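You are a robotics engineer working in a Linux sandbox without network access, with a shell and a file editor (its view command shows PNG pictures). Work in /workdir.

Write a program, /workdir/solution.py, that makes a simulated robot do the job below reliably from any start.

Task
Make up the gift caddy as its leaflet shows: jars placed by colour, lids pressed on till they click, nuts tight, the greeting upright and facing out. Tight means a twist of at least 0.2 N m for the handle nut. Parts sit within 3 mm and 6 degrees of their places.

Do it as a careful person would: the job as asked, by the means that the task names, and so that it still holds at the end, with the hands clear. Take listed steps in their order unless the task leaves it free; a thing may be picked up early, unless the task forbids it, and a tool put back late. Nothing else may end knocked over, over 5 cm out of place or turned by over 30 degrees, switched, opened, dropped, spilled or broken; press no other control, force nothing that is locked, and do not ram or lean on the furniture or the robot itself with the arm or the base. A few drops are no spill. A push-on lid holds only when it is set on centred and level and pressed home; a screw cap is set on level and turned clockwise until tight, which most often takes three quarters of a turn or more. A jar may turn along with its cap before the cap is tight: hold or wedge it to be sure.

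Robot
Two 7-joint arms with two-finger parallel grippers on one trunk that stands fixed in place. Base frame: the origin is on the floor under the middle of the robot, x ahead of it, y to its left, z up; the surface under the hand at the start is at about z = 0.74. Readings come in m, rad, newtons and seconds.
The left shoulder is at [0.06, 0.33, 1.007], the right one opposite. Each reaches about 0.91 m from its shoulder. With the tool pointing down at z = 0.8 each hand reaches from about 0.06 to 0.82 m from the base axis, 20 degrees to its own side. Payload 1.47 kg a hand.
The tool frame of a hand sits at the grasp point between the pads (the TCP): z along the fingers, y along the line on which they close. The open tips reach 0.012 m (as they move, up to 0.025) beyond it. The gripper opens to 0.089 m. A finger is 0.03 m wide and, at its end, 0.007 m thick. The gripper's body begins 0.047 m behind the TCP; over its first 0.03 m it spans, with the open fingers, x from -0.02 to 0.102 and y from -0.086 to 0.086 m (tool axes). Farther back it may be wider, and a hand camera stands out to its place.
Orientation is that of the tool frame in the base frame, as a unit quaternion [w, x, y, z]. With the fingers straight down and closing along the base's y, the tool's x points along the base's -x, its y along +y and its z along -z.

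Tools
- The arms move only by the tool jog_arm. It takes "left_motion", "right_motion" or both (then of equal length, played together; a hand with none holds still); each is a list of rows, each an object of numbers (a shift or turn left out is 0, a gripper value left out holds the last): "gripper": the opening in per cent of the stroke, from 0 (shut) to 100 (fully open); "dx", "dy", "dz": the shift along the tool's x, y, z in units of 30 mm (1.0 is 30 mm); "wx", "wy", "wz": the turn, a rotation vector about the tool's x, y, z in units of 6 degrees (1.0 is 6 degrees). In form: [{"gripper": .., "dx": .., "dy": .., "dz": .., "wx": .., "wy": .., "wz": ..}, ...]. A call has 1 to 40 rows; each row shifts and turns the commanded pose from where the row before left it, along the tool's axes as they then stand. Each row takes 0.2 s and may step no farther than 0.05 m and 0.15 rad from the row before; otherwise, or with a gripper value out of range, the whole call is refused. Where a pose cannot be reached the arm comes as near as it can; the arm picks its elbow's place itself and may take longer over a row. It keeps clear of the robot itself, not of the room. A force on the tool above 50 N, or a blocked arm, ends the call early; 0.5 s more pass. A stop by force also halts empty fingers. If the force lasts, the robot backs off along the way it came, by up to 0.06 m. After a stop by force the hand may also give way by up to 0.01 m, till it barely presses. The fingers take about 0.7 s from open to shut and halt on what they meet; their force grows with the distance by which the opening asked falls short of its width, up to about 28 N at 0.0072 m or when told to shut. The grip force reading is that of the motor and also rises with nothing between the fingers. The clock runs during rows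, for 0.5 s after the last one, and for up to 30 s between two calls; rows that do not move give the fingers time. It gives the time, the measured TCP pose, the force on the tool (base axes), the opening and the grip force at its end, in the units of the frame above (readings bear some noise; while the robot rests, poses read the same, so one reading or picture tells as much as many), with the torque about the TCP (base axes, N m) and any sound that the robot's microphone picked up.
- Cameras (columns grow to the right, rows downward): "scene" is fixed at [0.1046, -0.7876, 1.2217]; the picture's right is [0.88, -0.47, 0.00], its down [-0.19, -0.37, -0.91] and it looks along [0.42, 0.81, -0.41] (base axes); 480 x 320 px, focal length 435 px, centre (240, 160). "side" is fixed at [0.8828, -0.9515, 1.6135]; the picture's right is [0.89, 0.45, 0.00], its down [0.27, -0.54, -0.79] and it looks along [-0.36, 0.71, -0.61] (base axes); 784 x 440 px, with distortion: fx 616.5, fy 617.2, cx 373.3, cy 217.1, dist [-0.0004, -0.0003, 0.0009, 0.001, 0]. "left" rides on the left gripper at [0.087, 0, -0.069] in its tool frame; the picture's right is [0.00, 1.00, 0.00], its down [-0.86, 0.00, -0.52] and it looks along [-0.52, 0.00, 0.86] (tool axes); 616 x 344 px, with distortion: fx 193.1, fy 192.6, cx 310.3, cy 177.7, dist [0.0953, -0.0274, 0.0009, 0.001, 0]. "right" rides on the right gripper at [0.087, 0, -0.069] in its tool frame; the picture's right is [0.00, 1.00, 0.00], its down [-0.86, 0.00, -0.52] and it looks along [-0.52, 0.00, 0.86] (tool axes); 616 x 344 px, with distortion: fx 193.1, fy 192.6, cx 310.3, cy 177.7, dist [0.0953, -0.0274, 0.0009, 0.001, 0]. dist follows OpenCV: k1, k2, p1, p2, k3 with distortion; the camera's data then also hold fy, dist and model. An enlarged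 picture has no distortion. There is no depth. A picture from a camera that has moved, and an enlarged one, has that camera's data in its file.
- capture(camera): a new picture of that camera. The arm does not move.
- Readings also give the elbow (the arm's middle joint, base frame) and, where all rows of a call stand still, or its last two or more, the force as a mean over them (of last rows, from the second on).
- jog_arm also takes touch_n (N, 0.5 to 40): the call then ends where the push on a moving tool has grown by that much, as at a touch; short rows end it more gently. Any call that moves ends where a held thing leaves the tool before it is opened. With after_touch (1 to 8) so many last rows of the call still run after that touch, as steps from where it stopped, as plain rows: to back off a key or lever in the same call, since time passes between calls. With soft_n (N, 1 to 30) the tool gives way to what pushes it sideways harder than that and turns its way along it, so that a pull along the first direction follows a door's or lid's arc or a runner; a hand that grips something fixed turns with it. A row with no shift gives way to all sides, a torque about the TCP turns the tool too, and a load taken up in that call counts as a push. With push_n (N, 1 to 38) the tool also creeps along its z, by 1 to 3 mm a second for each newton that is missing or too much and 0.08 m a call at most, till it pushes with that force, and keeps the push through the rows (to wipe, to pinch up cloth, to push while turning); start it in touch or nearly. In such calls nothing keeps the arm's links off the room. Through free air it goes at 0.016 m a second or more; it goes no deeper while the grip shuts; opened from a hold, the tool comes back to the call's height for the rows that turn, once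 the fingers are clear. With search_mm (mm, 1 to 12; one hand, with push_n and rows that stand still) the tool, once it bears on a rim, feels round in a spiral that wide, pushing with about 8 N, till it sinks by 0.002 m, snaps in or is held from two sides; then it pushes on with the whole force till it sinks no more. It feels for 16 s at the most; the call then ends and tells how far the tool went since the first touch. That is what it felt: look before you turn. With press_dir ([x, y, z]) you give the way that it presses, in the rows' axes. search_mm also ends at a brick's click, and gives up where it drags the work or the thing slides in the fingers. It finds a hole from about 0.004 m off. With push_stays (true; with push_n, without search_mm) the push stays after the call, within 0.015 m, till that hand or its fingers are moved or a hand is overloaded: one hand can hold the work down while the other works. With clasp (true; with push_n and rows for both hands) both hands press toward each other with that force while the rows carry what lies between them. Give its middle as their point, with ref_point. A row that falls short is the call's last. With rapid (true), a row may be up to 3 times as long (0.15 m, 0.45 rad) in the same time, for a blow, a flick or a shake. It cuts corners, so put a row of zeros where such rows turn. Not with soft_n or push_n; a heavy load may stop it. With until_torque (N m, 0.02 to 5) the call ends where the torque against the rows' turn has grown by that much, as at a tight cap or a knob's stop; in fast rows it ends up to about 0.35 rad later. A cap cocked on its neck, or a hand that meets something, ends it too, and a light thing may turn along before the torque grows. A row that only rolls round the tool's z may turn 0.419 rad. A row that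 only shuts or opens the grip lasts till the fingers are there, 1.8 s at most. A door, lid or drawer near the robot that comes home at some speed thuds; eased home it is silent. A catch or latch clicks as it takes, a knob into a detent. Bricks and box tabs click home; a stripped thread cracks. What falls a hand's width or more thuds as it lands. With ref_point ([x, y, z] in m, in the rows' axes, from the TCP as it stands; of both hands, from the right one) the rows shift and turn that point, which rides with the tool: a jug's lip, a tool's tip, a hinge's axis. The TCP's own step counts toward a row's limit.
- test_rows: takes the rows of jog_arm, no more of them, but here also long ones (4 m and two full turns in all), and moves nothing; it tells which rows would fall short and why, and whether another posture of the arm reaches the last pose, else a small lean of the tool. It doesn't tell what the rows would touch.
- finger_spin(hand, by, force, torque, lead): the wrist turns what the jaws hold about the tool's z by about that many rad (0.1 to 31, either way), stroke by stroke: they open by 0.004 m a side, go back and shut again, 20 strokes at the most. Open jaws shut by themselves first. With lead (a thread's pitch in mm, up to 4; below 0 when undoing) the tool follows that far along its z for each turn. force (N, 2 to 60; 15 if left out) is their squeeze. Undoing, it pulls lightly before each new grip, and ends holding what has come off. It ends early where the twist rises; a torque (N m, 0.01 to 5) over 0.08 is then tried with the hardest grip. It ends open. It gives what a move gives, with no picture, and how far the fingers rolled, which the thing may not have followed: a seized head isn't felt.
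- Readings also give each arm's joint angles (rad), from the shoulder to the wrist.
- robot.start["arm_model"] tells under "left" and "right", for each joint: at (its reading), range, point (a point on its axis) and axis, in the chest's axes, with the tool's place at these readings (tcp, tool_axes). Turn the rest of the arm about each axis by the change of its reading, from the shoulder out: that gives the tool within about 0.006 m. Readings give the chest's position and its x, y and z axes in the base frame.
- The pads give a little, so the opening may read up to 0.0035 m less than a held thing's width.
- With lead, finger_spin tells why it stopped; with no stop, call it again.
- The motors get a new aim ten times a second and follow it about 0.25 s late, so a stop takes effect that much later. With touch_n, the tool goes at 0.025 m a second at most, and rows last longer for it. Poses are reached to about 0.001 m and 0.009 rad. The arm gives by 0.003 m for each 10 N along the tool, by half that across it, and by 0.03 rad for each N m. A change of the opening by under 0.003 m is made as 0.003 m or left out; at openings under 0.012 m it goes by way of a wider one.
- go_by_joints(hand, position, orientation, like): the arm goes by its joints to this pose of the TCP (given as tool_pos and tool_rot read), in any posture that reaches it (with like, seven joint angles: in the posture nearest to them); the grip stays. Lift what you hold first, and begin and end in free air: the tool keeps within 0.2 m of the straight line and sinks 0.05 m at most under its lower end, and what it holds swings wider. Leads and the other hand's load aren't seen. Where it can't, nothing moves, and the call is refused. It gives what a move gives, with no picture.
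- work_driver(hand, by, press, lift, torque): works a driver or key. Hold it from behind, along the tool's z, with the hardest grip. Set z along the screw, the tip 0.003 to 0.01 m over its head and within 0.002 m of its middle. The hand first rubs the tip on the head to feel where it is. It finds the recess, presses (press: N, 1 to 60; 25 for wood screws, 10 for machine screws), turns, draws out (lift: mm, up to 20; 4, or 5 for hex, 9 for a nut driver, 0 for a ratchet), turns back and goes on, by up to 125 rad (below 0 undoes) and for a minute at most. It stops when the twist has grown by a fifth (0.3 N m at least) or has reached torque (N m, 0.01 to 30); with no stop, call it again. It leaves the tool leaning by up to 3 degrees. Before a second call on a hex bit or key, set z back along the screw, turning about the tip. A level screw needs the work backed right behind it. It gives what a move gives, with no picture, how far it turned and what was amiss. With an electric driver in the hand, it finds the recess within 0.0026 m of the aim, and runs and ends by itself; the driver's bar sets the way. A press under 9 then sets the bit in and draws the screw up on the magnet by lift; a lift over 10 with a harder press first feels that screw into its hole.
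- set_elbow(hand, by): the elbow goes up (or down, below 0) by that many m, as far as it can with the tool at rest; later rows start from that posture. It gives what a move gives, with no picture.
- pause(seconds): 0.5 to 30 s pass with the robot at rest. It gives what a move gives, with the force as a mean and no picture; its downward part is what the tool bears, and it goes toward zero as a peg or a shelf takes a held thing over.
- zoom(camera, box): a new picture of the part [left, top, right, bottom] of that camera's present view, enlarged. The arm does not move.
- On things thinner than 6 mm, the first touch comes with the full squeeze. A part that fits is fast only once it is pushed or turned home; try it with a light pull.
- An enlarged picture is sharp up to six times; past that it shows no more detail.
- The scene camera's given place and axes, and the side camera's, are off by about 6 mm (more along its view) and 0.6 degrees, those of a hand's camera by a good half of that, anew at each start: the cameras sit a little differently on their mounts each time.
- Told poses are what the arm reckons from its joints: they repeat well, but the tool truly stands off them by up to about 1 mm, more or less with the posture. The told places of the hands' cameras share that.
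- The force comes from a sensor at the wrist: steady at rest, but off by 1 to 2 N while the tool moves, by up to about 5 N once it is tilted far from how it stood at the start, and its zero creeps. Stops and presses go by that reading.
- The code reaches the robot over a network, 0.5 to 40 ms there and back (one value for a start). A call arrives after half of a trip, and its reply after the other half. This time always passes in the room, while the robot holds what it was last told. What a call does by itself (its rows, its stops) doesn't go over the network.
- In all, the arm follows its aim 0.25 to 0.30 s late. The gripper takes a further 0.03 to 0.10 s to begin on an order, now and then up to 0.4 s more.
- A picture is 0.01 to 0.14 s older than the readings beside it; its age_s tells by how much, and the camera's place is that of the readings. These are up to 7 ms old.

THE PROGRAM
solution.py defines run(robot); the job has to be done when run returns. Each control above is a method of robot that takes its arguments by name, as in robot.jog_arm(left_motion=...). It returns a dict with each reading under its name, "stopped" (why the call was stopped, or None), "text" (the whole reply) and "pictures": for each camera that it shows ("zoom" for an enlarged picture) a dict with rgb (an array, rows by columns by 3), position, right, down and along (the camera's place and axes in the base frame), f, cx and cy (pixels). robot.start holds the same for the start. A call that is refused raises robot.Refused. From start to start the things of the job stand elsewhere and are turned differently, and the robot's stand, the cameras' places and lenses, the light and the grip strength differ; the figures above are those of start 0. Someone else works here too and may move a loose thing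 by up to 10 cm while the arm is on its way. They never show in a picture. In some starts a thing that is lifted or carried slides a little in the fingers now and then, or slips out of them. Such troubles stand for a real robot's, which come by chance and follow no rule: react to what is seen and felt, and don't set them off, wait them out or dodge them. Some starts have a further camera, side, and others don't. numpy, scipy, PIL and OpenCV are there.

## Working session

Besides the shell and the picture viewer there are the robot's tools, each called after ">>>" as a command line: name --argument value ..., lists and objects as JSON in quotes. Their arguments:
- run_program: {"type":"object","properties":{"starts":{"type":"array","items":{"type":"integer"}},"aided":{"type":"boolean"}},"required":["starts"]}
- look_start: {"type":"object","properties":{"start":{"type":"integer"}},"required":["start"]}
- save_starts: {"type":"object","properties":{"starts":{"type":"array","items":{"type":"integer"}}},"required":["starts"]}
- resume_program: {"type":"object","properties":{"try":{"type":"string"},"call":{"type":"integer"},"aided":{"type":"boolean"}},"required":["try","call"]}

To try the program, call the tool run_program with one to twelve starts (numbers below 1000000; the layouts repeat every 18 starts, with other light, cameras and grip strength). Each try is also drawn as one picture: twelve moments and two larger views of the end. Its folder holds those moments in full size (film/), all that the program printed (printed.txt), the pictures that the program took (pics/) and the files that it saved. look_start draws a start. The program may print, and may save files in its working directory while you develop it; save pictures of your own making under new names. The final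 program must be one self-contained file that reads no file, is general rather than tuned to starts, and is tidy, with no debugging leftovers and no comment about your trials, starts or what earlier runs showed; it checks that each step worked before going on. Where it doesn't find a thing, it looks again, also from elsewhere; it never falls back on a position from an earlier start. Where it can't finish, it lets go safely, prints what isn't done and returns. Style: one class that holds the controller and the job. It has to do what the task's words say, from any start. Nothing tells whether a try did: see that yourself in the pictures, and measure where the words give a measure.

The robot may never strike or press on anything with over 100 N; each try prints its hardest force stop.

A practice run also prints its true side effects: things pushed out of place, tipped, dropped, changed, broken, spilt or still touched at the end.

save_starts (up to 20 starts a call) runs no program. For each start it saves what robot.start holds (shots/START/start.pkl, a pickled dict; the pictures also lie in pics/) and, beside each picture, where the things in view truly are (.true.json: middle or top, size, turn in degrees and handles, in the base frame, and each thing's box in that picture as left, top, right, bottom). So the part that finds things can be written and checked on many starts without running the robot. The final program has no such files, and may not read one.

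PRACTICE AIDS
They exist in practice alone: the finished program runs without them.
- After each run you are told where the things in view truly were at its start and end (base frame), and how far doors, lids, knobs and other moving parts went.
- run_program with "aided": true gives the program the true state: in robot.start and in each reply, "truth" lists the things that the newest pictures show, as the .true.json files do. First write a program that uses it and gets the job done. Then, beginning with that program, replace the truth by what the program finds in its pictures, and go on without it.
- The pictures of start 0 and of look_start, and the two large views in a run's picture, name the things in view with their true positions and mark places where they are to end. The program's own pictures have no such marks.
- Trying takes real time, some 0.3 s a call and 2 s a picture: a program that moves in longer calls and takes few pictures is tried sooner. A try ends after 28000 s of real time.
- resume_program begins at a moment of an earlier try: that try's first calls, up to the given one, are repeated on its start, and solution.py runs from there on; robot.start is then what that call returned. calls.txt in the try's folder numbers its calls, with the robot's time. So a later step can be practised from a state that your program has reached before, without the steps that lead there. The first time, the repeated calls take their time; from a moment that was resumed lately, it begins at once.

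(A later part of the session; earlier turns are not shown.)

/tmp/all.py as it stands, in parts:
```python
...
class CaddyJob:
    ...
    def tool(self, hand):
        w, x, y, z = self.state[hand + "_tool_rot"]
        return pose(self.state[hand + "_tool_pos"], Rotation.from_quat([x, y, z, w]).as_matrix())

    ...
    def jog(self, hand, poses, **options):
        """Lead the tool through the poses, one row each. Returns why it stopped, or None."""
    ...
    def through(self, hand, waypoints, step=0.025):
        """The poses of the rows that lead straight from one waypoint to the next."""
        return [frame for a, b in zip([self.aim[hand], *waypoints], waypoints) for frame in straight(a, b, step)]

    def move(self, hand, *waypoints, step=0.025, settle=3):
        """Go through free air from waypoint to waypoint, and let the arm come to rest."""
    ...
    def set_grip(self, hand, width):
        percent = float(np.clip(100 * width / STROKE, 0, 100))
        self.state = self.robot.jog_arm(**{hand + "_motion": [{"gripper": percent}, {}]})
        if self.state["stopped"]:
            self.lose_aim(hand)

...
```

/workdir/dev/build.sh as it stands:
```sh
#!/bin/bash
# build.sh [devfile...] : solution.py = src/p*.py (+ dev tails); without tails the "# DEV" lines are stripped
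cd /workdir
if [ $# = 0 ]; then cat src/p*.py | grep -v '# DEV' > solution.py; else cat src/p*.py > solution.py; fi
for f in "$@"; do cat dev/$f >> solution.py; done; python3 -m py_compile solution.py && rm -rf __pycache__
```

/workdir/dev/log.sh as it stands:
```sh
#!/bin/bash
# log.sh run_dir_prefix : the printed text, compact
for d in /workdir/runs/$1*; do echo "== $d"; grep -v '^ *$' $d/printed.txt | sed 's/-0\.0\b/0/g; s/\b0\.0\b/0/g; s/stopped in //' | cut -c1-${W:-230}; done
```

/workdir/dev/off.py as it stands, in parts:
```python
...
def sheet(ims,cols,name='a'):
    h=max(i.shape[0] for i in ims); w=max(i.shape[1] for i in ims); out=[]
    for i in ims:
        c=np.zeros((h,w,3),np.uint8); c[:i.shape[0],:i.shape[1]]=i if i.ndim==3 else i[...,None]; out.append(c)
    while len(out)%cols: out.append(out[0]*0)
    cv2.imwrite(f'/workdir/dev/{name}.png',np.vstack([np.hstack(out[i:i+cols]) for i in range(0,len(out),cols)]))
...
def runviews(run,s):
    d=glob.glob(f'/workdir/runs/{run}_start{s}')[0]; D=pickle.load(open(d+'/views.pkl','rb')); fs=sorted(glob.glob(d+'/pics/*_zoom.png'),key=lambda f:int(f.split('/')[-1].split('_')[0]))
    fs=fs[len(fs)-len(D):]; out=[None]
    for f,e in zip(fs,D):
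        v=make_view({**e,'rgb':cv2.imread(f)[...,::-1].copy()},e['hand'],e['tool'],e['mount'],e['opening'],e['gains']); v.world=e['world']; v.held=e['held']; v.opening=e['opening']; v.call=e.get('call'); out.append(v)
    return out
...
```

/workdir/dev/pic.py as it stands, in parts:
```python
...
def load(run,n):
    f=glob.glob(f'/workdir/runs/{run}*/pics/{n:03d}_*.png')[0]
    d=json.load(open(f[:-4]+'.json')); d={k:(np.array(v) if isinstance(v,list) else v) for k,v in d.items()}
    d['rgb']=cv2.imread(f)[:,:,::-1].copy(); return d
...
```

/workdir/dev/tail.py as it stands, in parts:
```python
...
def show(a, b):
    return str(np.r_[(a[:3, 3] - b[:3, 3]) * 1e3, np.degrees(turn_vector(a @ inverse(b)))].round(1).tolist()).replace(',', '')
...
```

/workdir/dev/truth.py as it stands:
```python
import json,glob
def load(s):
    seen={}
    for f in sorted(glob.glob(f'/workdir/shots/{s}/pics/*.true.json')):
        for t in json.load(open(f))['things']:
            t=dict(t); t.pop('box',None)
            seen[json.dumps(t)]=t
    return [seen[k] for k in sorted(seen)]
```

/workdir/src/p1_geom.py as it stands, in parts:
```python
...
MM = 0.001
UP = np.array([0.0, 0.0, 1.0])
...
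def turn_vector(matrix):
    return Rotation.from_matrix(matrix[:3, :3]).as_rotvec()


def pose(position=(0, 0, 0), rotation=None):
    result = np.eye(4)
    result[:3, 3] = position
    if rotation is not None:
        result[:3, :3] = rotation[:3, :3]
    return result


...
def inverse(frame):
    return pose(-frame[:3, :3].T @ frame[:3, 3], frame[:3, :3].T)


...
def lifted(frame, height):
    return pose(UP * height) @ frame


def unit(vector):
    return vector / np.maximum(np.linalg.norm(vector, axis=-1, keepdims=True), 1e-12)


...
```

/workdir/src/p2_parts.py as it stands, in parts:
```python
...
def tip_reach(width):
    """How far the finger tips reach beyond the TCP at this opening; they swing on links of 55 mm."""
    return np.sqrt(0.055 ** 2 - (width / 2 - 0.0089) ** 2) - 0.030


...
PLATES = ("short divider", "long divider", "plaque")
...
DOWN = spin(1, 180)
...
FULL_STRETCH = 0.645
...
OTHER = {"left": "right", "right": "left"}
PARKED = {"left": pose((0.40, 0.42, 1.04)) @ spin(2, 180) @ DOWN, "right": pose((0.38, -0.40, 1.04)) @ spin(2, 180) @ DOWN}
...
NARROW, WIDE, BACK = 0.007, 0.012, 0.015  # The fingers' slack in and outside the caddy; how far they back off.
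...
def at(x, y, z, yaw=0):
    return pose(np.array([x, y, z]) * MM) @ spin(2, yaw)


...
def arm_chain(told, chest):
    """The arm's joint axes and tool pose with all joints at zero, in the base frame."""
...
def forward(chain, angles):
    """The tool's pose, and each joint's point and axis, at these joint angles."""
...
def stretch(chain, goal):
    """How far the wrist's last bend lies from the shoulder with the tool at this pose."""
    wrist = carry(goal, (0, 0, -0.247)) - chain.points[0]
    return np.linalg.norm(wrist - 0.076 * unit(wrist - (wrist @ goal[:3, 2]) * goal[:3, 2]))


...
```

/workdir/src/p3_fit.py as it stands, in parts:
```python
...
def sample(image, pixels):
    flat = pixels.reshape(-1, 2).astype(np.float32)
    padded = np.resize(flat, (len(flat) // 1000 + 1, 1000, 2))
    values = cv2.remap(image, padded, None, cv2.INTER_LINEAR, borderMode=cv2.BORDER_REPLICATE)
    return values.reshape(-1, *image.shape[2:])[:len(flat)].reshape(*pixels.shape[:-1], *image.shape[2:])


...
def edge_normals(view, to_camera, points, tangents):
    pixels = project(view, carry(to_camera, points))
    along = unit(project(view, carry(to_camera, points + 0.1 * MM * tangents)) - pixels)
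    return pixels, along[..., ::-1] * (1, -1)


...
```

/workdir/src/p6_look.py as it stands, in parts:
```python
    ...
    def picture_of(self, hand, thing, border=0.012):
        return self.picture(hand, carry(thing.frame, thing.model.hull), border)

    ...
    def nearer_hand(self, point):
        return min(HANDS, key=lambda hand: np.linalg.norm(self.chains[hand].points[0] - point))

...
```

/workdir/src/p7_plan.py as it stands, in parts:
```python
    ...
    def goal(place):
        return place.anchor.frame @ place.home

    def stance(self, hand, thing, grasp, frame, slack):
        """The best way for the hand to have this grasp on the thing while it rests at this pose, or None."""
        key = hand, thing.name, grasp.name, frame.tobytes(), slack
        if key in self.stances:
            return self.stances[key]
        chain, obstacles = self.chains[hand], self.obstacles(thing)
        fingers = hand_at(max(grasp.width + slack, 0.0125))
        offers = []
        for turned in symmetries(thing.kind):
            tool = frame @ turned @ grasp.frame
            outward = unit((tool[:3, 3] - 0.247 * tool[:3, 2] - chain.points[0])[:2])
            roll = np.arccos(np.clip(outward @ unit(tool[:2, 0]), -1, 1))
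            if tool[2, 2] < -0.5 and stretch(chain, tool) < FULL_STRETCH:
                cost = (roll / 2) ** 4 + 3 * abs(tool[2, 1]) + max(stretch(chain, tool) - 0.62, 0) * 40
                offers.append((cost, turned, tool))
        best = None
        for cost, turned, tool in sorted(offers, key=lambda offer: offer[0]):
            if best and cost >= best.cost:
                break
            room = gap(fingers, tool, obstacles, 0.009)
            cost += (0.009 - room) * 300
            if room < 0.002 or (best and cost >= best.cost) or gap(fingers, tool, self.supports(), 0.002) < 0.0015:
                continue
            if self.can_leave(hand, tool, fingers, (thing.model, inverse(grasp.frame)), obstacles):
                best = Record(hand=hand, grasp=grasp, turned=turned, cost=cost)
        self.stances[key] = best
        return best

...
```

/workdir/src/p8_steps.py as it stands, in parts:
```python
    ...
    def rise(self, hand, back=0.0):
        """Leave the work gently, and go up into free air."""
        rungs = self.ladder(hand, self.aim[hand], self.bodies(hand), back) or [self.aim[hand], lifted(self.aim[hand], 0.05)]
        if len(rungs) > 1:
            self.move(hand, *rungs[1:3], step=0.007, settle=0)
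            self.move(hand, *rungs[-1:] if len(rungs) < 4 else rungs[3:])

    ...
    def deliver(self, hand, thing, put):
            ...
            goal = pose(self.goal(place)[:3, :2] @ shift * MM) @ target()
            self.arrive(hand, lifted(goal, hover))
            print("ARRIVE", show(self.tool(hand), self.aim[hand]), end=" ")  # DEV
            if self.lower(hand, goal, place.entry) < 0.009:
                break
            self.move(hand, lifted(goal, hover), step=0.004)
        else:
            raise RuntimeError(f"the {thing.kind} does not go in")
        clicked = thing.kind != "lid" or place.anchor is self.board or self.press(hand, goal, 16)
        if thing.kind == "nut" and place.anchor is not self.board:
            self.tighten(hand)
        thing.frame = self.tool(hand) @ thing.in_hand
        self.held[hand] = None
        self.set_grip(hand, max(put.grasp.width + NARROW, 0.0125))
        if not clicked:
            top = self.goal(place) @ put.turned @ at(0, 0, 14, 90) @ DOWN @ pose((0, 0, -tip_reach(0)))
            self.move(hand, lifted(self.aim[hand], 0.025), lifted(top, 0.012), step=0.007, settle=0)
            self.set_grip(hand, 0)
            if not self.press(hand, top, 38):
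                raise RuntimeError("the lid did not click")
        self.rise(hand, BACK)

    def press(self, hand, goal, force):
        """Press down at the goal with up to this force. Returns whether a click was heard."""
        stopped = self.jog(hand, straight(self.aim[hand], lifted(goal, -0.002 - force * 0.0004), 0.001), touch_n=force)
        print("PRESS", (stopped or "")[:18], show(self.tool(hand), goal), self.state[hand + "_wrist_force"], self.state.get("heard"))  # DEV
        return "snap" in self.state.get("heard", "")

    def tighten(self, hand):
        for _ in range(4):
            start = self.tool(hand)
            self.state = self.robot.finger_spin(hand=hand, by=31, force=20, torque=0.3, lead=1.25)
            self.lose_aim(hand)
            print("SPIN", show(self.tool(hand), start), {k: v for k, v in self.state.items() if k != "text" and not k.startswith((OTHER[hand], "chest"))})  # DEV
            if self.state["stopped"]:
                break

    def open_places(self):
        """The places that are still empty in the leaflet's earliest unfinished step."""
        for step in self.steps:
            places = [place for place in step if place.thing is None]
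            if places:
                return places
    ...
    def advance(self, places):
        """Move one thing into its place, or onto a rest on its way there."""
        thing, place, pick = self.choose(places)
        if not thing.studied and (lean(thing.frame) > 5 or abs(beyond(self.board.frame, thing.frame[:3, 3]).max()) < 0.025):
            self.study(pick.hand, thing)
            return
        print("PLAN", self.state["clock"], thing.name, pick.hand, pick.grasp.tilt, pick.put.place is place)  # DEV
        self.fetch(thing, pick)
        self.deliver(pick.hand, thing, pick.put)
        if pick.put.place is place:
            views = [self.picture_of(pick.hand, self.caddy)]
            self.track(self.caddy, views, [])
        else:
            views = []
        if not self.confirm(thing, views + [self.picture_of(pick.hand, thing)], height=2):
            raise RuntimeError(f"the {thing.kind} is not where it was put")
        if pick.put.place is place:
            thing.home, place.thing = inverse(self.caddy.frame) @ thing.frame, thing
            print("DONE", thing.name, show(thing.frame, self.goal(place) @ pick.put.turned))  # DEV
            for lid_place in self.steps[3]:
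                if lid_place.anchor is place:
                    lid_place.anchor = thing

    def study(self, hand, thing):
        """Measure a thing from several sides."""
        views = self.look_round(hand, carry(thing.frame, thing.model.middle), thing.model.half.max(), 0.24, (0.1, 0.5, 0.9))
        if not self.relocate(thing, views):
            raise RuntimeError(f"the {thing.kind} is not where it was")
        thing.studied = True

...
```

```bash
cd /workdir; W=170 dev/log.sh 017 | head -90
```

```text
== /workdir/runs/017_start3
CK 250 PLAN 513.0 lid 11 left 0 True
[1] CONFIRM lid 11 0.97 [1.2 0.8 0 0 0 0]
[2] CONFIRM lid 11 0.82 [0.4 0 0 0 0 0]
GRIP left lid 11 54.4 27.6 [-0.5 -0.3 0 -0.1 0.1 0]
[3] TRACK 0.85 [-0.4 0.5 0.1 0 0 -0.1] CONFIRM yellow jar 4 0.71 [0.3 0.1 0 0 0 0]
[4] [5] HELD 0.61 [0.2 0 0.6 0.1 -0.7 0] TRACK 0.75 [0.2 0.5 0 -0.1 0 0] ARRIVE [-0.1 0 0 -0.1 -0.1 -0.2] LOWER row 16  [0.7 0.1 0.2 -0.1 -0.1 -0.2] [0.2, -0.1, 0.9]
PRESS row 9 ( [1.1 -0.4 0.1 0 -0.3 -0.1] [0.2, 0.2, 1.6] None
SOUND 272 snap
PRESS  [4.2 -2.1 -0.5 -0.3 -0.8 -0.2] [-5.0, 0.3, 27.1] snap
[6] TRACK 0.84 [-0.1 -0.6 0 0.1 0 0] [7] CONFIRM lid 11 0.78 [-3.0 -1.9 -4.5 0 0 0.1]
DONE lid 11 [-1.7 -1.7 -4.6 0 -0.3 0]
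CK 276 PLAN 563.9 lid 10 left 0 True
[8] CONFIRM lid 10 0.91 [0.9 0.6 0 0 0 0]
[9] CONFIRM lid 10 0.78 [0.3 -0.3 0 0 0 0]
GRIP left lid 10 54.0 27.5 [-0.3 0.1 -0.1 0 -0.1 0.1]
[10] TRACK 0.89 [0.1 0 -0.5 0 0 0] CONFIRM yellow jar 3 0.73 [0.6 -0.3 0 0 0 0]
[11] [12] HELD 0.77 [0.1 -0.1 0.3 0 -0.7 0] TRACK 0.88 [0.1 -0.1 0.2 0 0 0.1] ARRIVE [0.2 -0.8 -0.4 -0.1 0 0] LOWER row 17  [0.5 -0.7 -0.1 -0.1 0.1 0] [0.3, -0.1, 0.8]
PRESS  [1.5 -1.6 -0.6 -0.3 -0.4 0] [-2.5, 0.4, 11.8] None
SOUND 298 snap
PRESS  [3.3 -1.3 -0.9 0.2 -0.5 0.1] [-6.0, 1.6, 24.8] snap
[13] TRACK 0.9 [0.2 0 -0.1 0 0 -0.1] [14] CONFIRM lid 10 0.89 [0.4 -0.1 0.8 0 0 -0.1]
DONE lid 10 [1.7 -1.8 0.2 -0.2 -0.4 0]
CK 302 PLAN 615.9 lid 9 left 0 True
[15] CONFIRM lid 9 0.44 [0 -0.3 0 0 0 0]
[16] CONFIRM lid 9 0.83 [1.6 1.2 0 0 0 0]
GRIP left lid 9 53.6 28.2 [-0.3 0.1 0 0 -0.2 0.1]
[17] TRACK 0.87 [-0.1 0.2 0.6 0 0 0] CONFIRM green jar 6 0.75 [0.3 -0.1 0 0 0 0]
[18] [19] HELD 0.8 [0.2 -0.1 0 0 -0.7 0] TRACK 0.81 [0.1 -0.4 -0.3 0 0 0] ARRIVE [0.4 0.5 0.1 0.2 0.1 0.1] LOWER row 15  [0.3 0.2 0.4 0.2 0.1 0.1] [0.2, -0.1, 0.2]
PRESS  [2.1 -0.9 0.1 0.1 -0.3 0.1] [-3.0, 1.4, 13.3] None
SOUND 324 snap
PRESS  [4.2 -1.8 -0.6 0.1 -0.4 0.1] [-7.3, 2.8, 28.5] snap
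[20] TRACK 0.88 [0.1 -0.1 0.2 0 0 0] [21] CONFIRM lid 9 0.91 [1.0 0 0.2 0 0 -0.2]
DONE lid 9 [3.2 -0.8 0.1 0.2 -0.3 -0.1]
CK 328 PLAN 666.8 lid 12 left 0 True
[22] CONFIRM lid 12 0.44 [0.3 -0.4 0 0 0 0]
[23] CONFIRM lid 12 0.85 [1.4 0.9 0 0 0 0]
GRIP left lid 12 54.4 27.1 [0.2 0.2 0.5 0 0 0]
[24] TRACK 0.85 [-0.1 0.6 -0.4 0 0 0.1] CONFIRM green jar 5 0.76 [0.2 0.2 0 0 0 0]
[25] [26] HELD 0.78 [0.3 -0.1 0 0 -0.5 0] TRACK 0.84 [0.2 -0.1 0 0 0 0] ARRIVE [0.1 0.4 -0.2 0.2 0 -0.1] LOWER row 17  [0.6 -0.1 0.4 0.2 0 -0.1] [0.1, 0, 0.9]
PRESS  [1.6 -0.2 0 0 -0.2 -0.1] [-3.2, 1.7, 13.6] None
SOUND 350 snap
PRESS  [4.2 -0.9 -1.0 -0.4 -0.7 -0.1] [-4.7, 2.5, 23.3] snap
[27] TRACK 0.85 [0 0 0 0 0 0] [28] CONFIRM lid 12 0.91 [-3.6 -3.0 -6.6 0 0 -0.1]
DONE lid 12 [-1.8 -3.1 -6.6 0 -0.2 -0.1]
CK 354 [29] [30] [31] SEE lid 14 0.71 [398.4 460.1 758.6] 0
CK 362 PLAN 735.1 lid 14 left 0 True
[32] CONFIRM lid 14 0.96 [-0.1 0.3 0 0 0 0]
[33] CONFIRM lid 14 0.84 [0.4 0 0 0 0 0]
GRIP left lid 14 53.6 27.8 [0.3 -0.3 0.9 0 0.1 0]
[34] TRACK 0.88 [-0.1 -0.1 0.3 0 0 0] CONFIRM orange jar 8 0.74 [0 0.1 0 0 0 0]
[35] [36] HELD 0.57 [0.1 -0.1 1.1 0 -0.5 0] TRACK 0.75 [0.2 -0.3 0 0 0 0] ARRIVE [0.3 0.1 0.3 0.1 0.1 -0.1] LOWER row 17  [0.7 -0.5 0.2 0.1 0.2 -0.1] [0.4, -0.1, 0.5]
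PRESS  [1.7 -1.3 -0.3 -0.1 -0.1 -0.1] [-3.0, 1.7, 13.7] None
SOUND 384 snap
PRESS  [3.9 -2.7 -1.2 -0.1 -0.5 -0.1] [-5.9, 2.9, 26.3] snap
[37] TRACK 0.88 [0.2 0.3 0 0 0 0] [38] CONFIRM lid 14 0.93 [0.2 -0.1 0.5 0 0 0]
DONE lid 14 [1.7 -1.7 0.2 -0.2 -0.1 -0.1]
CK 388 [39] [40] Setback: no free way for the right hand
[41] [42] [43] [44] [45] [46] [47] [48] [49] [50] [51] [52] CK 431 [53] [54] Setback: no free way for the right hand
[55] [56] [57] [58] [59] [60] [61] [62] [63] [64] [65] [66] CK 471 [67] [68] Setback: no free way for the right hand
[69] [70] [71] [72] [73] [74] [75] [76] [77] [78] [79] [80] CK 514 [81] [82] Setback: no free way for the right hand
[83] [84] [85] [86] [87] [88] [89] [90] [91] [92] [93] [94] CK 557 [95] [96] Setback: no free way for the right hand
 ~~~~~~~~~~~~^^^^^^^^^^^^^^^^^^^^
  File "solution.py", line 1441, in advance
    self.study(pick.hand, thing)
    ~~~~~~~~~~^^^^^^^^^^^^^^^^^^
  File "solution.py", line 1462, in study
    views = self.look_round(hand, carry(thing.frame, thing.model.middle), thing.model.half.max(), 0.24, (0.1, 0.5, 0.9))
  File "solution.py", line 1070, in look_round
    self.travel(hand, frame)
    ~~~~~~~~~~~^^^^^^^^^^^^^
  File "solution.py", line 999, in travel
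    self.move(hand, *self.route(hand, goal), step=0.045)
                     ~~~~~~~~~~^^^^^^^^^^^^
  File "solution.py", line 990, in route
    raise RuntimeError(f"no free way for the {hand} hand")
RuntimeError: no free way for the right hand
END 1219.0 728 {'jog_arm': (192, 583), 'go_by_joints': (24, 21), 'zoom': (96, 42)}
........................................
```

```bash
cd /workdir/dev && cat > t.py <<'EOF'
from off import *
L=pickle.load(open('../runs/017_start3/log.pkl','rb')); st=pickle.load(open('../shots/3/start.pkl','rb'))
ch=arm_chain(st['arm_model']['left'],pose(st['chest position']))
def T(o):
    w,x,y,z=o['left_tool_rot']; return pose(o['left_tool_pos'],Rotation.from_quat([x,y,z,w]).as_matrix())
A=[];B=[]
for i,(n,name,k,o) in enumerate(L):
    if k.get('touch_n') in (16,38) and not o['stopped']:
        p=L[i-1][3]; q=np.array(o['left_joint angles']); tool,pts,ax=forward(ch,q)
        J=np.vstack([np.cross(ax,tool[:3,3]-pts).T,ax.T]); W=np.r_[o['left_wrist_force'],o['left_moment']]
        cmd=-.0084 if k['touch_n']==16 else -.0292
        d=np.r_[(T(o)-T(p))[:3,3]-[0,0,cmd],turn_vector(T(o)@inverse(T(p)))]
        dq=q-np.array(p['left_joint angles'])-np.linalg.pinv(J)@np.array([0,0,cmd,0,0,0])
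        print(n,(d*1e3).round(1),W.round(2),'tau',(J.T@W).round(1),'dq',(dq*1e3).round(0))
        s=np.array([1,1,1,.2,.2,.2])[:,None]; A.append(s*J*(J.T@W)); B.append(s[:,0]*d)
from scipy.optimize import nnls
A=np.vstack(A);B=np.concatenate(B); c,r=nnls(A,B); print(c*1e3,1/np.maximum(c,1e-9),r/np.sqrt(len(B))*1e3)
print(((A@c-B)*1e3).reshape(-1,6).round(1))
EOF
python3 t.py
```

```text
272 [  4.3  -2.   17.4  -4.6 -16.6   0.1] [-5.    0.3  27.1  -0.07  0.21  0.  ] tau [  0.6 -12.6   0.9  -8.    0.3  -0.8   0. ] dq [  0. -26.   2. -17.   5.  27.  -3.]
294 [ 1.  -0.9  7.9 -2.7 -7.5  0. ] [-2.5   0.4  11.8   0.04  0.11  0.02] tau [ 0.1 -6.1  0.3 -3.5  0.1 -0.2  0. ] dq [  2. -11.   1.  -6.   0.  10.   1.]
298 [ 3.5 -0.8 16.1  1.7 -7.   1.9] [-6.    1.6  24.8   0.22  0.41  0.03] tau [ -0.  -12.7   0.2  -6.9  -0.1   0.    0. ] dq [  3. -15.   1. -25.  -2.  33.   2.]
320 [ 1.8 -1.1  8.1 -0.7 -6.3  0. ] [-3.    1.4  13.3   0.13  0.2   0.  ] tau [-0.  -6.1  0.2 -3.4 -0.  -0.  -0. ] dq [ -1. -10.   2. -11.   1.  16.  -0.]
324 [ 3.6 -1.5 16.9  0.3 -8.9 -0. ] [-7.3   2.8  28.5   0.25  0.36  0.03] tau [  0.2 -13.3   0.7  -7.2   0.    0.1   0. ] dq [ -1. -22.   2. -20.   2.  32.   1.]
346 [ 1.  -0.1  8.  -3.1 -3.3 -0. ] [-3.2   1.7  13.6   0.09  0.24  0.02] tau [-0.3 -7.1 -0.2 -3.7 -0.1  0.1  0. ] dq [ -0. -11.   0.  -8.   1.  14.  -1.]
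350 [  3.9  -1.9  17.2  -5.9 -12.8   0. ] [-4.7   2.5  23.3   0.03  0.3  -0.01] tau [ -0.4 -12.7  -0.2  -7.   -0.   -0.3  -0. ] dq [ -1. -17.   1. -22.   3.  24.  -3.]
380 [ 1.  -0.8  7.9 -4.4 -4.6  0. ] [-3.    1.7  13.7   0.07  0.14  0.  ] tau [ 0.  -6.9  0.1 -3.7  0.  -0.1  0. ] dq [ -2. -12.   2.  -6.   0.  11.  -2.]
384 [ 3.  -2.4 16.9 -3.4 -7.2 -0. ] [-5.9   2.9  26.3   0.25  0.43  0.03] tau [  0.2 -13.2   0.4  -7.1   0.1   0.1   0. ] dq [ -1. -19.   3. -22.  -1.  36.   2.]
[ 0.          2.13805598  1.71626024  0.          7.44912499  0.23408711 29.59838299] [1.00000000e+09 4.67714602e+02 5.82662218e+02 1.00000000e+09 1.34243955e+02 4.27191404e+03 3.37856295e+01] 1.3893914652621728
[[-0.4  0.1 -3.8 -0.5 -1.9 -0. ]
 [ 1.1  0.1 -0.4 -0.1 -1.1  0.1]
 [ 0.7 -0.2 -0.6 -1.4 -3.9 -0.3]
 [ 0.3  0.3 -1.3 -0.6 -1.3 -0.1]
 [ 0.4 -0.4 -2.  -1.7 -3.6 -0. ]
 [ 1.5 -0.5  1.  -0.3 -2.2  0.1]
 [ 0.2  0.7 -1.2 -0.5 -2.6 -0. ]
 [ 1.1 -0.5  0.3 -0.6 -1.7 -0. ]
 [ 0.7 -0.2 -1.1 -2.2 -3.4  0.1]]
```

```bash
cd /workdir && python3 - <<'EOF'
p='src/p8_steps.py'; s=open(p).read()
i=s.index("        clicked = thing.kind"); k=s.index("    def tighten(")
s=s[:i]+'''        if thing.kind == "nut" and place.anchor is not self.board:
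            self.tighten(hand)
        frame = self.tool(hand) @ thing.in_hand
        thing.frame = pose((frame - self.goal(place))[:3, 3] * (1, 1, 0)) @ self.goal(place) @ put.turned
        self.held[hand] = None
        self.set_grip(hand, max(put.grasp.width + NARROW, 0.0125))
        if thing.kind == "lid" and place.anchor is not self.board:
            self.press(hand, thing.frame @ at(0, 0, 14, 90) @ DOWN @ pose((0, 0, -tip_reach(0))))
        self.rise(hand, BACK)

    def press(self, hand, top):
        """Press on a lid with the shut finger tips, harder step by step, till it clicks.

        Under the load the arm yields away from its shoulder, so each step steers against that.
        """
        self.move(hand, lifted(self.aim[hand], 0.016), lifted(top, 0.008), step=0.007, settle=0)
        self.set_grip(hand, 0)
        inward = unit((self.chains[hand].points[0] - top[:3, 3]) * (1, 1, 0))
        idle, aim, clicked = np.array(self.state[hand + "_wrist_force"]), top, False
        force = np.zeros(3)
        while not clicked and force[2] < 38 and aim[2, 3] > top[2, 3] - 0.04:
            drift = ((self.tool(hand) - top)[:3, 3] - 0.0002 * force) * (1, 1, 0)
            aim = pose(0.001 * inward - 0.7 * drift - 0.004 * UP) @ aim
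            stopped = self.jog(hand, self.through(hand, [aim], 0.003) + [aim])
            force, clicked = self.state[hand + "_wrist_force"] - idle, "snap" in self.state.get("heard", "")
            print("PRESS", stopped, show(aim, top), show(self.tool(hand), top), force.round(1), self.state.get("heard"))  # DEV
            if stopped:
                break
        self.move(hand, top, lifted(top, 0.008), step=0.004, settle=0)
        if not clicked:
            raise RuntimeError("the lid did not click")

'''+s[k:]
s=s.replace("self.study(pick.hand, thing)","self.study(self.nearer_hand(thing.frame[:3, 3]), thing)")
s=s.replace("[self.picture_of(pick.hand, thing)], height=2)","[self.picture_of(pick.hand, thing)], height=2 if thing.kind in PLATES else 0.01)")
open(p,'w').write(s)
p='src/p7_plan.py'; s=open(p).read()
s=s.replace('''            if tool[2, 2] < -0.5 and stretch(chain, tool) < FULL_STRETCH:
                cost = (roll / 2) ** 4 + 3 * abs(tool[2, 1]) + max(stretch(chain, tool) - 0.62, 0) * 40
''','''            apart = np.linalg.norm((tool - PARKED[OTHER[hand]])[:2, 3])
            if tool[2, 2] < -0.5 and stretch(chain, tool) < FULL_STRETCH and apart > 0.2:
                cost = (roll / 2) ** 4 + 3 * abs(tool[2, 1]) + max(stretch(chain, tool) - 0.62, 0) * 40 + max(0.35 - apart, 0) * 10
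''')
open(p,'w').write(s)
EOF
dev/build.sh tail.py; cp runs/017_start3/ck_388.pkl dev/ck.pkl; grep -n "^38[6-9] \|^390 " runs/017_start3/calls.txt; head -3 runs/017_start3/calls.txt
```

```text
386:386 790.3 s jog_arm
387:387 790.3 s zoom
388:388 790.4 s zoom
389:389 794.8 s jog_arm
390:390 795.9 s go_by_joints
1 6.6 s jog_arm
2 7.7 s go_by_joints
3 14.6 s jog_arm
```

>>> resume_program --try "017_start3" --call 388

```text
start 3: the program ran to its end; ended at 2025 s after 427 calls; force stops 0; side effects: none; picture: runs/018_start3/film.png
truly, at the start (base frame, m): gift caddy middle [0.57, 0.12, 0.825], turned -90.0 degrees; long divider middle [0.67, -0.14, 0.77], turned -90.0 degrees; short divider middle [0.605, -0.12, 0.77], turned -90.0 degrees; short divider middle [0.54, -0.12, 0.77], turned -90.0 degrees; plain roll jar middle [0.588, 0.369, 0.782], turned -90.0 degrees; plain roll jar middle [0.684, 0.489, 0.782], turned 13.0 degrees; seaweed roll jar middle [0.673, 0.283, 0.782], turned -90.0 degrees; seaweed roll jar middle [0.588, 0.455, 0.782], turned -90.0 degrees; chilli roll jar middle [0.588, 0.283, 0.782], turned -90.0 degrees; chilli roll jar middle [0.712, 0.405, 0.782], turned 26.0 degrees; carrying bar middle [0.425, 0.12, 0.758], turned -90.0 degrees; greeting plaque middle [0.465, -0.08, 0.774], turned -90.0 degrees; handle nut middle [0.387, -0.118, 0.759], turned 131.0 degrees; handle nut middle [0.392, -0.184, 0.759], turned -124.0 degrees; jar lid middle [0.372, 0.362, 0.758], turned -15.0 degrees; jar lid middle [0.503, 0.455, 0.759], turned -90.0 degrees
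truly, at the end (base frame, m): gift caddy middle [0.569, 0.121, 0.825], turned -90.0 degrees; long divider middle [0.574, 0.122, 0.778], turned -90.0 degrees; short divider middle [0.574, 0.156, 0.778], turned 0.0 degrees; short divider middle [0.574, 0.087, 0.778], turned 0.0 degrees; plain roll jar middle [0.54, 0.189, 0.79], turned -53.0 degrees; plain roll jar middle [0.61, 0.188, 0.79], turned -63.0 degrees; seaweed roll jar middle [0.542, 0.122, 0.79], turned -177.0 degrees; seaweed roll jar middle [0.608, 0.12, 0.79], turned -147.0 degrees; chilli roll jar middle [0.542, 0.054, 0.79], turned -79.0 degrees; chilli roll jar middle [0.608, 0.053, 0.79], turned 41.0 degrees; carrying bar middle [0.574, 0.122, 0.883], turned -90.0 degrees; greeting plaque middle [0.465, -0.08, 0.774], turned -90.0 degrees; handle nut middle [0.574, 0.229, 0.896], turned 151.0 degrees; handle nut middle [0.574, 0.23, 0.91], turned 113.0 degrees; jar lid middle [0.608, 0.053, 0.817], turned 37.0 degrees; jar lid middle [0.608, 0.12, 0.817], turned -69.0 degrees
```

```bash
cd /workdir; W=200 dev/log.sh 018 | grep -v "^SPIN" | head -60; python3 - <<'EOF'
import pickle
L=pickle.load(open('/workdir/runs/018_start3/log.pkl','rb'))
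k=0
for n,name,kw,o in L:
    if name=='finger_spin':
        h=kw['hand']; k+=1
        if k<=6: print(n,[l for l in o['text'].split('\n') if not l.startswith(('left','right','chest'))],o[h+'_tool_pos'],o[h+'_tool_rot'],o[h+'_wrist_force'],o[h+'_moment'],o[h+'_opening'],o[h+'_joint angles'][6])
EOF
```

```text
== /workdir/runs/018_start3
CK 388 [1] [2] [3] SEE lid 13 0.78 [371.9 362.6 757.4] 25
CK 396 PLAN 805.5 lid 13 left -20 False
[4] CONFIRM lid 13 0.75 [0.1 -0.2 0 0 0 -0.4]
[5] CONFIRM lid 13 0.79 [0.2 0.1 0 0 0 0.4]
GRIP left lid 13 53.6 27.9 [0.5 0.5 0 0 0 0]
[6] [7] [8] HELD 0.86 [-1.1 0 -0.6 0 0.2 0] ARRIVE [0.3 0.1 -0.3 0 0 0] LOWER row 9 ( [0.6 0 0.1 0.1 0 0] [-0.4, 0.1, 0.8]
[9] CONFIRM lid 13 0.85 [0.2 0.4 0 0 0 0]
CK 417 PLAN 848.1 lid 13 left 0 True
[10] CONFIRM lid 13 0.95 [-0.4 0 0 0 0 0]
[11] CONFIRM lid 13 0.83 [1.1 -0.2 0 0 0 0]
GRIP left lid 13 53.6 27.6 [-0.1 0 0.3 0 0.2 0]
[12] TRACK 0.8 [-0.3 -0.3 -0.4 0 0 0] CONFIRM orange jar 7 0.71 [-0.3 0 0 0 0 0]
[13] [14] HELD 0.82 [-0.2 -0.1 0.2 0 -0.5 0] TRACK 0.82 [0.1 0.3 0.5 0 0 0] ARRIVE [0.2 -0.4 -0.6 0.1 -0.1 0] LOWER row 17  [0.5 -0.4 -0.2 0 0 0] [0, 0.1, 0.8]
PRESS None [-0.8 0.4 -4.0 0 0 0] [0.4 0.2 -0.1 -0.1 -0.1 -0.1] [-0.4 -0.1  5.3] None
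PRESS None [-2.0 0.6 -8.0 0 0 0] [0.3 0.2 -0.2 -0.3 -0.4 0] [0.  0.  9.8] None
PRESS None [-3.1 0.9 -12.0 0 0 0] [0.3 0 -0.4 -0.3 -0.5 0] [-0.7  0.7 14.8] None
SOUND 441 snap
PRESS None [-4.3 1.4 -16.0 0 0 0] [0 0 -1.8 -0.5 -0.7 0.1] [-1.4  1.3 18.7] snap
[15] TRACK 0.82 [-0.2 -0.3 -0.3 0 0 0] [16] CONFIRM lid 13 0.52 [0.4 -1.1 0 0 0 0]
DONE lid 13 [1.1 -1.2 0.3 0 0 0]
CK 446 PLAN 896.1 bar 15 right 0 True
[17] CONFIRM bar 15 0.89 [0.3 1.0 0 0 0 -0.1]
[18] CONFIRM bar 15 0.99 [-0.2 -0.1 0 0 0 0]
GRIP right bar 15 24.0 27.8 [0.4 -0.3 0.3 0.2 0 -0.1]
[19] TRACK 0.8 [0.1 -0.1 0.4 0 0 -0.2] [20] [21] HELD 0.97 [-0.9 0.1 1.5 0 -0.4 -0.2] TRACK 0.8 [-0.1 -0.5 0.3 0 0 0.1] ARRIVE [0.1 0.2 0 0.1 0 0.2] LOWER row 19  [0.2 0.3 -0.5 -0.2 -0.1 0.2] [-0.5, -
[22] TRACK 0.82 [0 1.1 -0.4 0 0 0] [23] CONFIRM bar 15 0.93 [0.1 1.2 0 0 0 0]
DONE bar 15 [0.2 0.4 0.4 0 0 0]
CK 470 [24] [25] [26] SEE nut 17 0.64 [ 387.2 -118.   758.7] 0
CK 478 PLAN 951.5 nut 17 left 0 True
[27] CONFIRM nut 17 0.53 [-0.3 -0.6 0 0 0 0]
[28] CONFIRM nut 17 0.59 [0.3 -0.4 0 0 0 0]
GRIP left nut 17 27.6 27.6 [-0.3 0.4 0.1 0.1 0 -0.1]
[29] TRACK 0.87 [0.4 -0.4 -0.5 0 0 0.3] [30] [31] HELD 0.65 [-0.4 -0.1 1.0 0 0.2 0] TRACK 0.85 [0.1 -0.1 0 0 0 0] ARRIVE [0.4 0.1 0 -0.1 -0.2 0.2] LOWER  [-0.5 0.2 -3.8 0 -0.1 0.2] [-1.2, 0.8, 0.9]
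[32] TRACK 0.79 [0.3 2.1 -0.1 0 0 -0.2] [33] CONFIRM nut 17 0.39 [-2.4 -0.9 0 0 0 0]
Setback: the nut is not where it was put
[34] [35] [36] [37] [38] [39] [40] [41] [42] [43] [44] [45] [46] [47] [48] [49] [50] [51] [52] [53] [54] [55] [56] [57] CK 574 [58] [59] [60] SEE nut 16 0.54 [ 391.7 -184.7  758.8] 0
CK 582 PLAN 1310.0 nut 16 left 0 True
[61] CONFIRM nut 16 0.49 [0 0.5 0 0 0 0]
[62] CONFIRM nut 16 0.54 [0.1 -0.3 0 0 0 0]
GRIP left nut 16 27.6 28.5 [-0.1 0 0.4 0.1 0.1 -0.2]
[63] TRACK 0.75 [0.2 0.1 0 0 0 -0.1] [64] [65] HELD 0.67 [0 -0.1 0.9 0 0.1 0] TRACK 0.75 [-0.2 -0.4 -0.2 0 0 0] ARRIVE [0 0.2 -0.3 0 0.3 -0.1] LOWER row 6 ( [-0.2 0.2 4.6 0 0.3 -0.1] [0.3, 0.5, 0.1]
[66] TRACK 0.84 [-0.2 0.2 0.4 0 0 -0.2] [67] CONFIRM nut 16 0.67 [0.8 -1.0 0 0 0 0]
DONE nut 16 [-3.1 -0.8 -0.4 0 0 0.2]
CK 611 Setback: a part is missing
[68] [69] [70] [71] [72] [73] [74] [75] [76] [77] [78] [79] [80] [81] [82] [83] [84] [85] [86] [87] [88] [89] [90] [91] CK 680 Setback: a part is missing
[92] [93] [94] [95] [96] [97] [98] [99] [100] [101] [102] [103] [104] [105] [106] [107] [108] [109] [110] [111] [112] [113] [114] [115] CK 746 Setback: a part is missing
[116] [117] [118] [119] [120] [121] [122] [123] [124] [125] [126] [127] [128] [129] [130] [131] [132] [133] [134] [135] [136] [137] [138] [139] CK 815 Setback: a part is missing
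Traceback (most recent call last):
  File "solution.py", line 1559, in run
    j.work()
    ~~~~~~^^
  File "solution.py", line 1501, in work
    self.advance(self.open_places())
    ~~~~~~~~~~~~^^^^^^^^^^^^^^^^^^^^
  File "solution.py", line 1452, in advance
    thing, place, pick = self.choose(places)
                         ~~~~~~~~~~~^^^^^^^^
  File "solution.py", line 1331, in choose
    raise RuntimeError("no part is in reach" if pairs else "a part is missing")
498 ['clock: 1050.8', 'fingers rolled: 18.326', 'strokes: 7'] [0.5734, 0.2277, 0.921] [0.007, -0.083, 0.997, 0.002] [0.2, 0.3, -0.2] [-0.04, 0.04, 0.0] 0.0416 -2.723
499 ['clock: 1110.6', 'fingers rolled: 15.708', 'strokes: 6'] [0.573, 0.2284, 0.9188] [0.004, -0.078, 0.997, -0.005] [0.2, 0.1, -0.3] [-0.03, 0.03, 0.02] 0.0416 -2.733
500 ['clock: 1144.2', 'fingers rolled: 4.049', 'strokes: 4', 'stopped: the twist at the wrist rose to the torque asked for'] [0.5735, 0.229, 0.9182] [0.002, 0.994, 0.113, 0.009] [0.2, 0.3, -0.4] [-0.04, 0.04, 0.01] 0.0412 0.429
603 ['clock: 1410.3', 'fingers rolled: 18.675', 'strokes: 7'] [0.5724, 0.2295, 0.9295] [0.007, -0.086, 0.996, 0.003] [0.3, 0.5, -0.1] [-0.09, 0.05, 0.02] 0.0412 -2.709
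604 ['clock: 1470.8', 'fingers rolled: 15.708', 'strokes: 6'] [0.5721, 0.2287, 0.9298] [0.009, -0.082, 0.997, -0.001] [0.4, 0.6, -0.2] [-0.11, 0.07, 0.01] 0.0408 -2.723
605 ['clock: 1530.8', 'fingers rolled: 15.708', 'strokes: 6'] [0.5705, 0.2285, 0.9308] [0.012, -0.076, 0.997, -0.002] [0.3, 0.6, -0.3] [-0.11, 0.05, 0.02] 0.0408 -2.737
```

```bash
cd /workdir/dev && cat > t.py <<'EOF'
from off import *
V=runviews('018',3)
def crop(v,i):
    return v.rgb[...,::-1]
def ringscan(items,R,Z):
    tot=0
    for v,fr in items:
        a=np.radians(np.arange(0,360,4)); ring=np.stack([np.cos(a),np.sin(a),0*a],1)
        P=(R[None,:,None,None]*ring[None,None]+Z[:,None,None,None]*UP)*MM; T=np.broadcast_to(np.cross(UP,ring),P.shape)
        px,nr=edge_normals(v,inverse(v.camera)@fr,P,T)
        tot=tot+np.sqrt(np.linalg.norm(sample(v.tone,px+nr*.7)-sample(v.tone,px-nr*.7),axis=-1)).mean(-1)/len(items)
    from scipy.ndimage import maximum_filter
    pk=np.argwhere(tot==maximum_filter(tot,(9,5)))
    for i,j in sorted(pk,key=lambda p:-tot[tuple(p)])[:7]: print('z',round(Z[i],1),'r',round(R[j],1),round(tot[i,j],3))
ringscan([(V[i],V[29].world['nut 17']) for i in (24,25,26,27,28)]+[(V[i],V[63].world['nut 16']) for i in (58,59,60,61,62)],np.arange(2,16,.1),np.arange(-2,17,.2))
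print('lid');ringscan([(V[i],V[6].world['lid 13']) for i in (1,2,3,4,5)]+[(V[i],V[12].world['lid 13']) for i in (9,10,11)],np.arange(22,30,.1),np.arange(-2,17,.2))
sheet([V[i].rgb[...,::-1] for i in (25,28,31,33,21,3)],2)
EOF
python3 t.py
```

```text
z 14.4 r 13.6 0.261
z 12.8 r 3.4 0.252
z 8.4 r 2.0 0.219
z 5.2 r 13.9 0.156
z -1.6 r 9.2 0.143
z 1.0 r 12.9 0.14
z -0.2 r 8.6 0.138
lid
z 14.2 r 27.0 0.358
z 15.6 r 26.0 0.266
z 10.0 r 29.7 0.19
z 1.4 r 27.0 0.188
z 8.4 r 24.7 0.128
z 11.0 r 24.0 0.126
z 10.4 r 23.6 0.126
```

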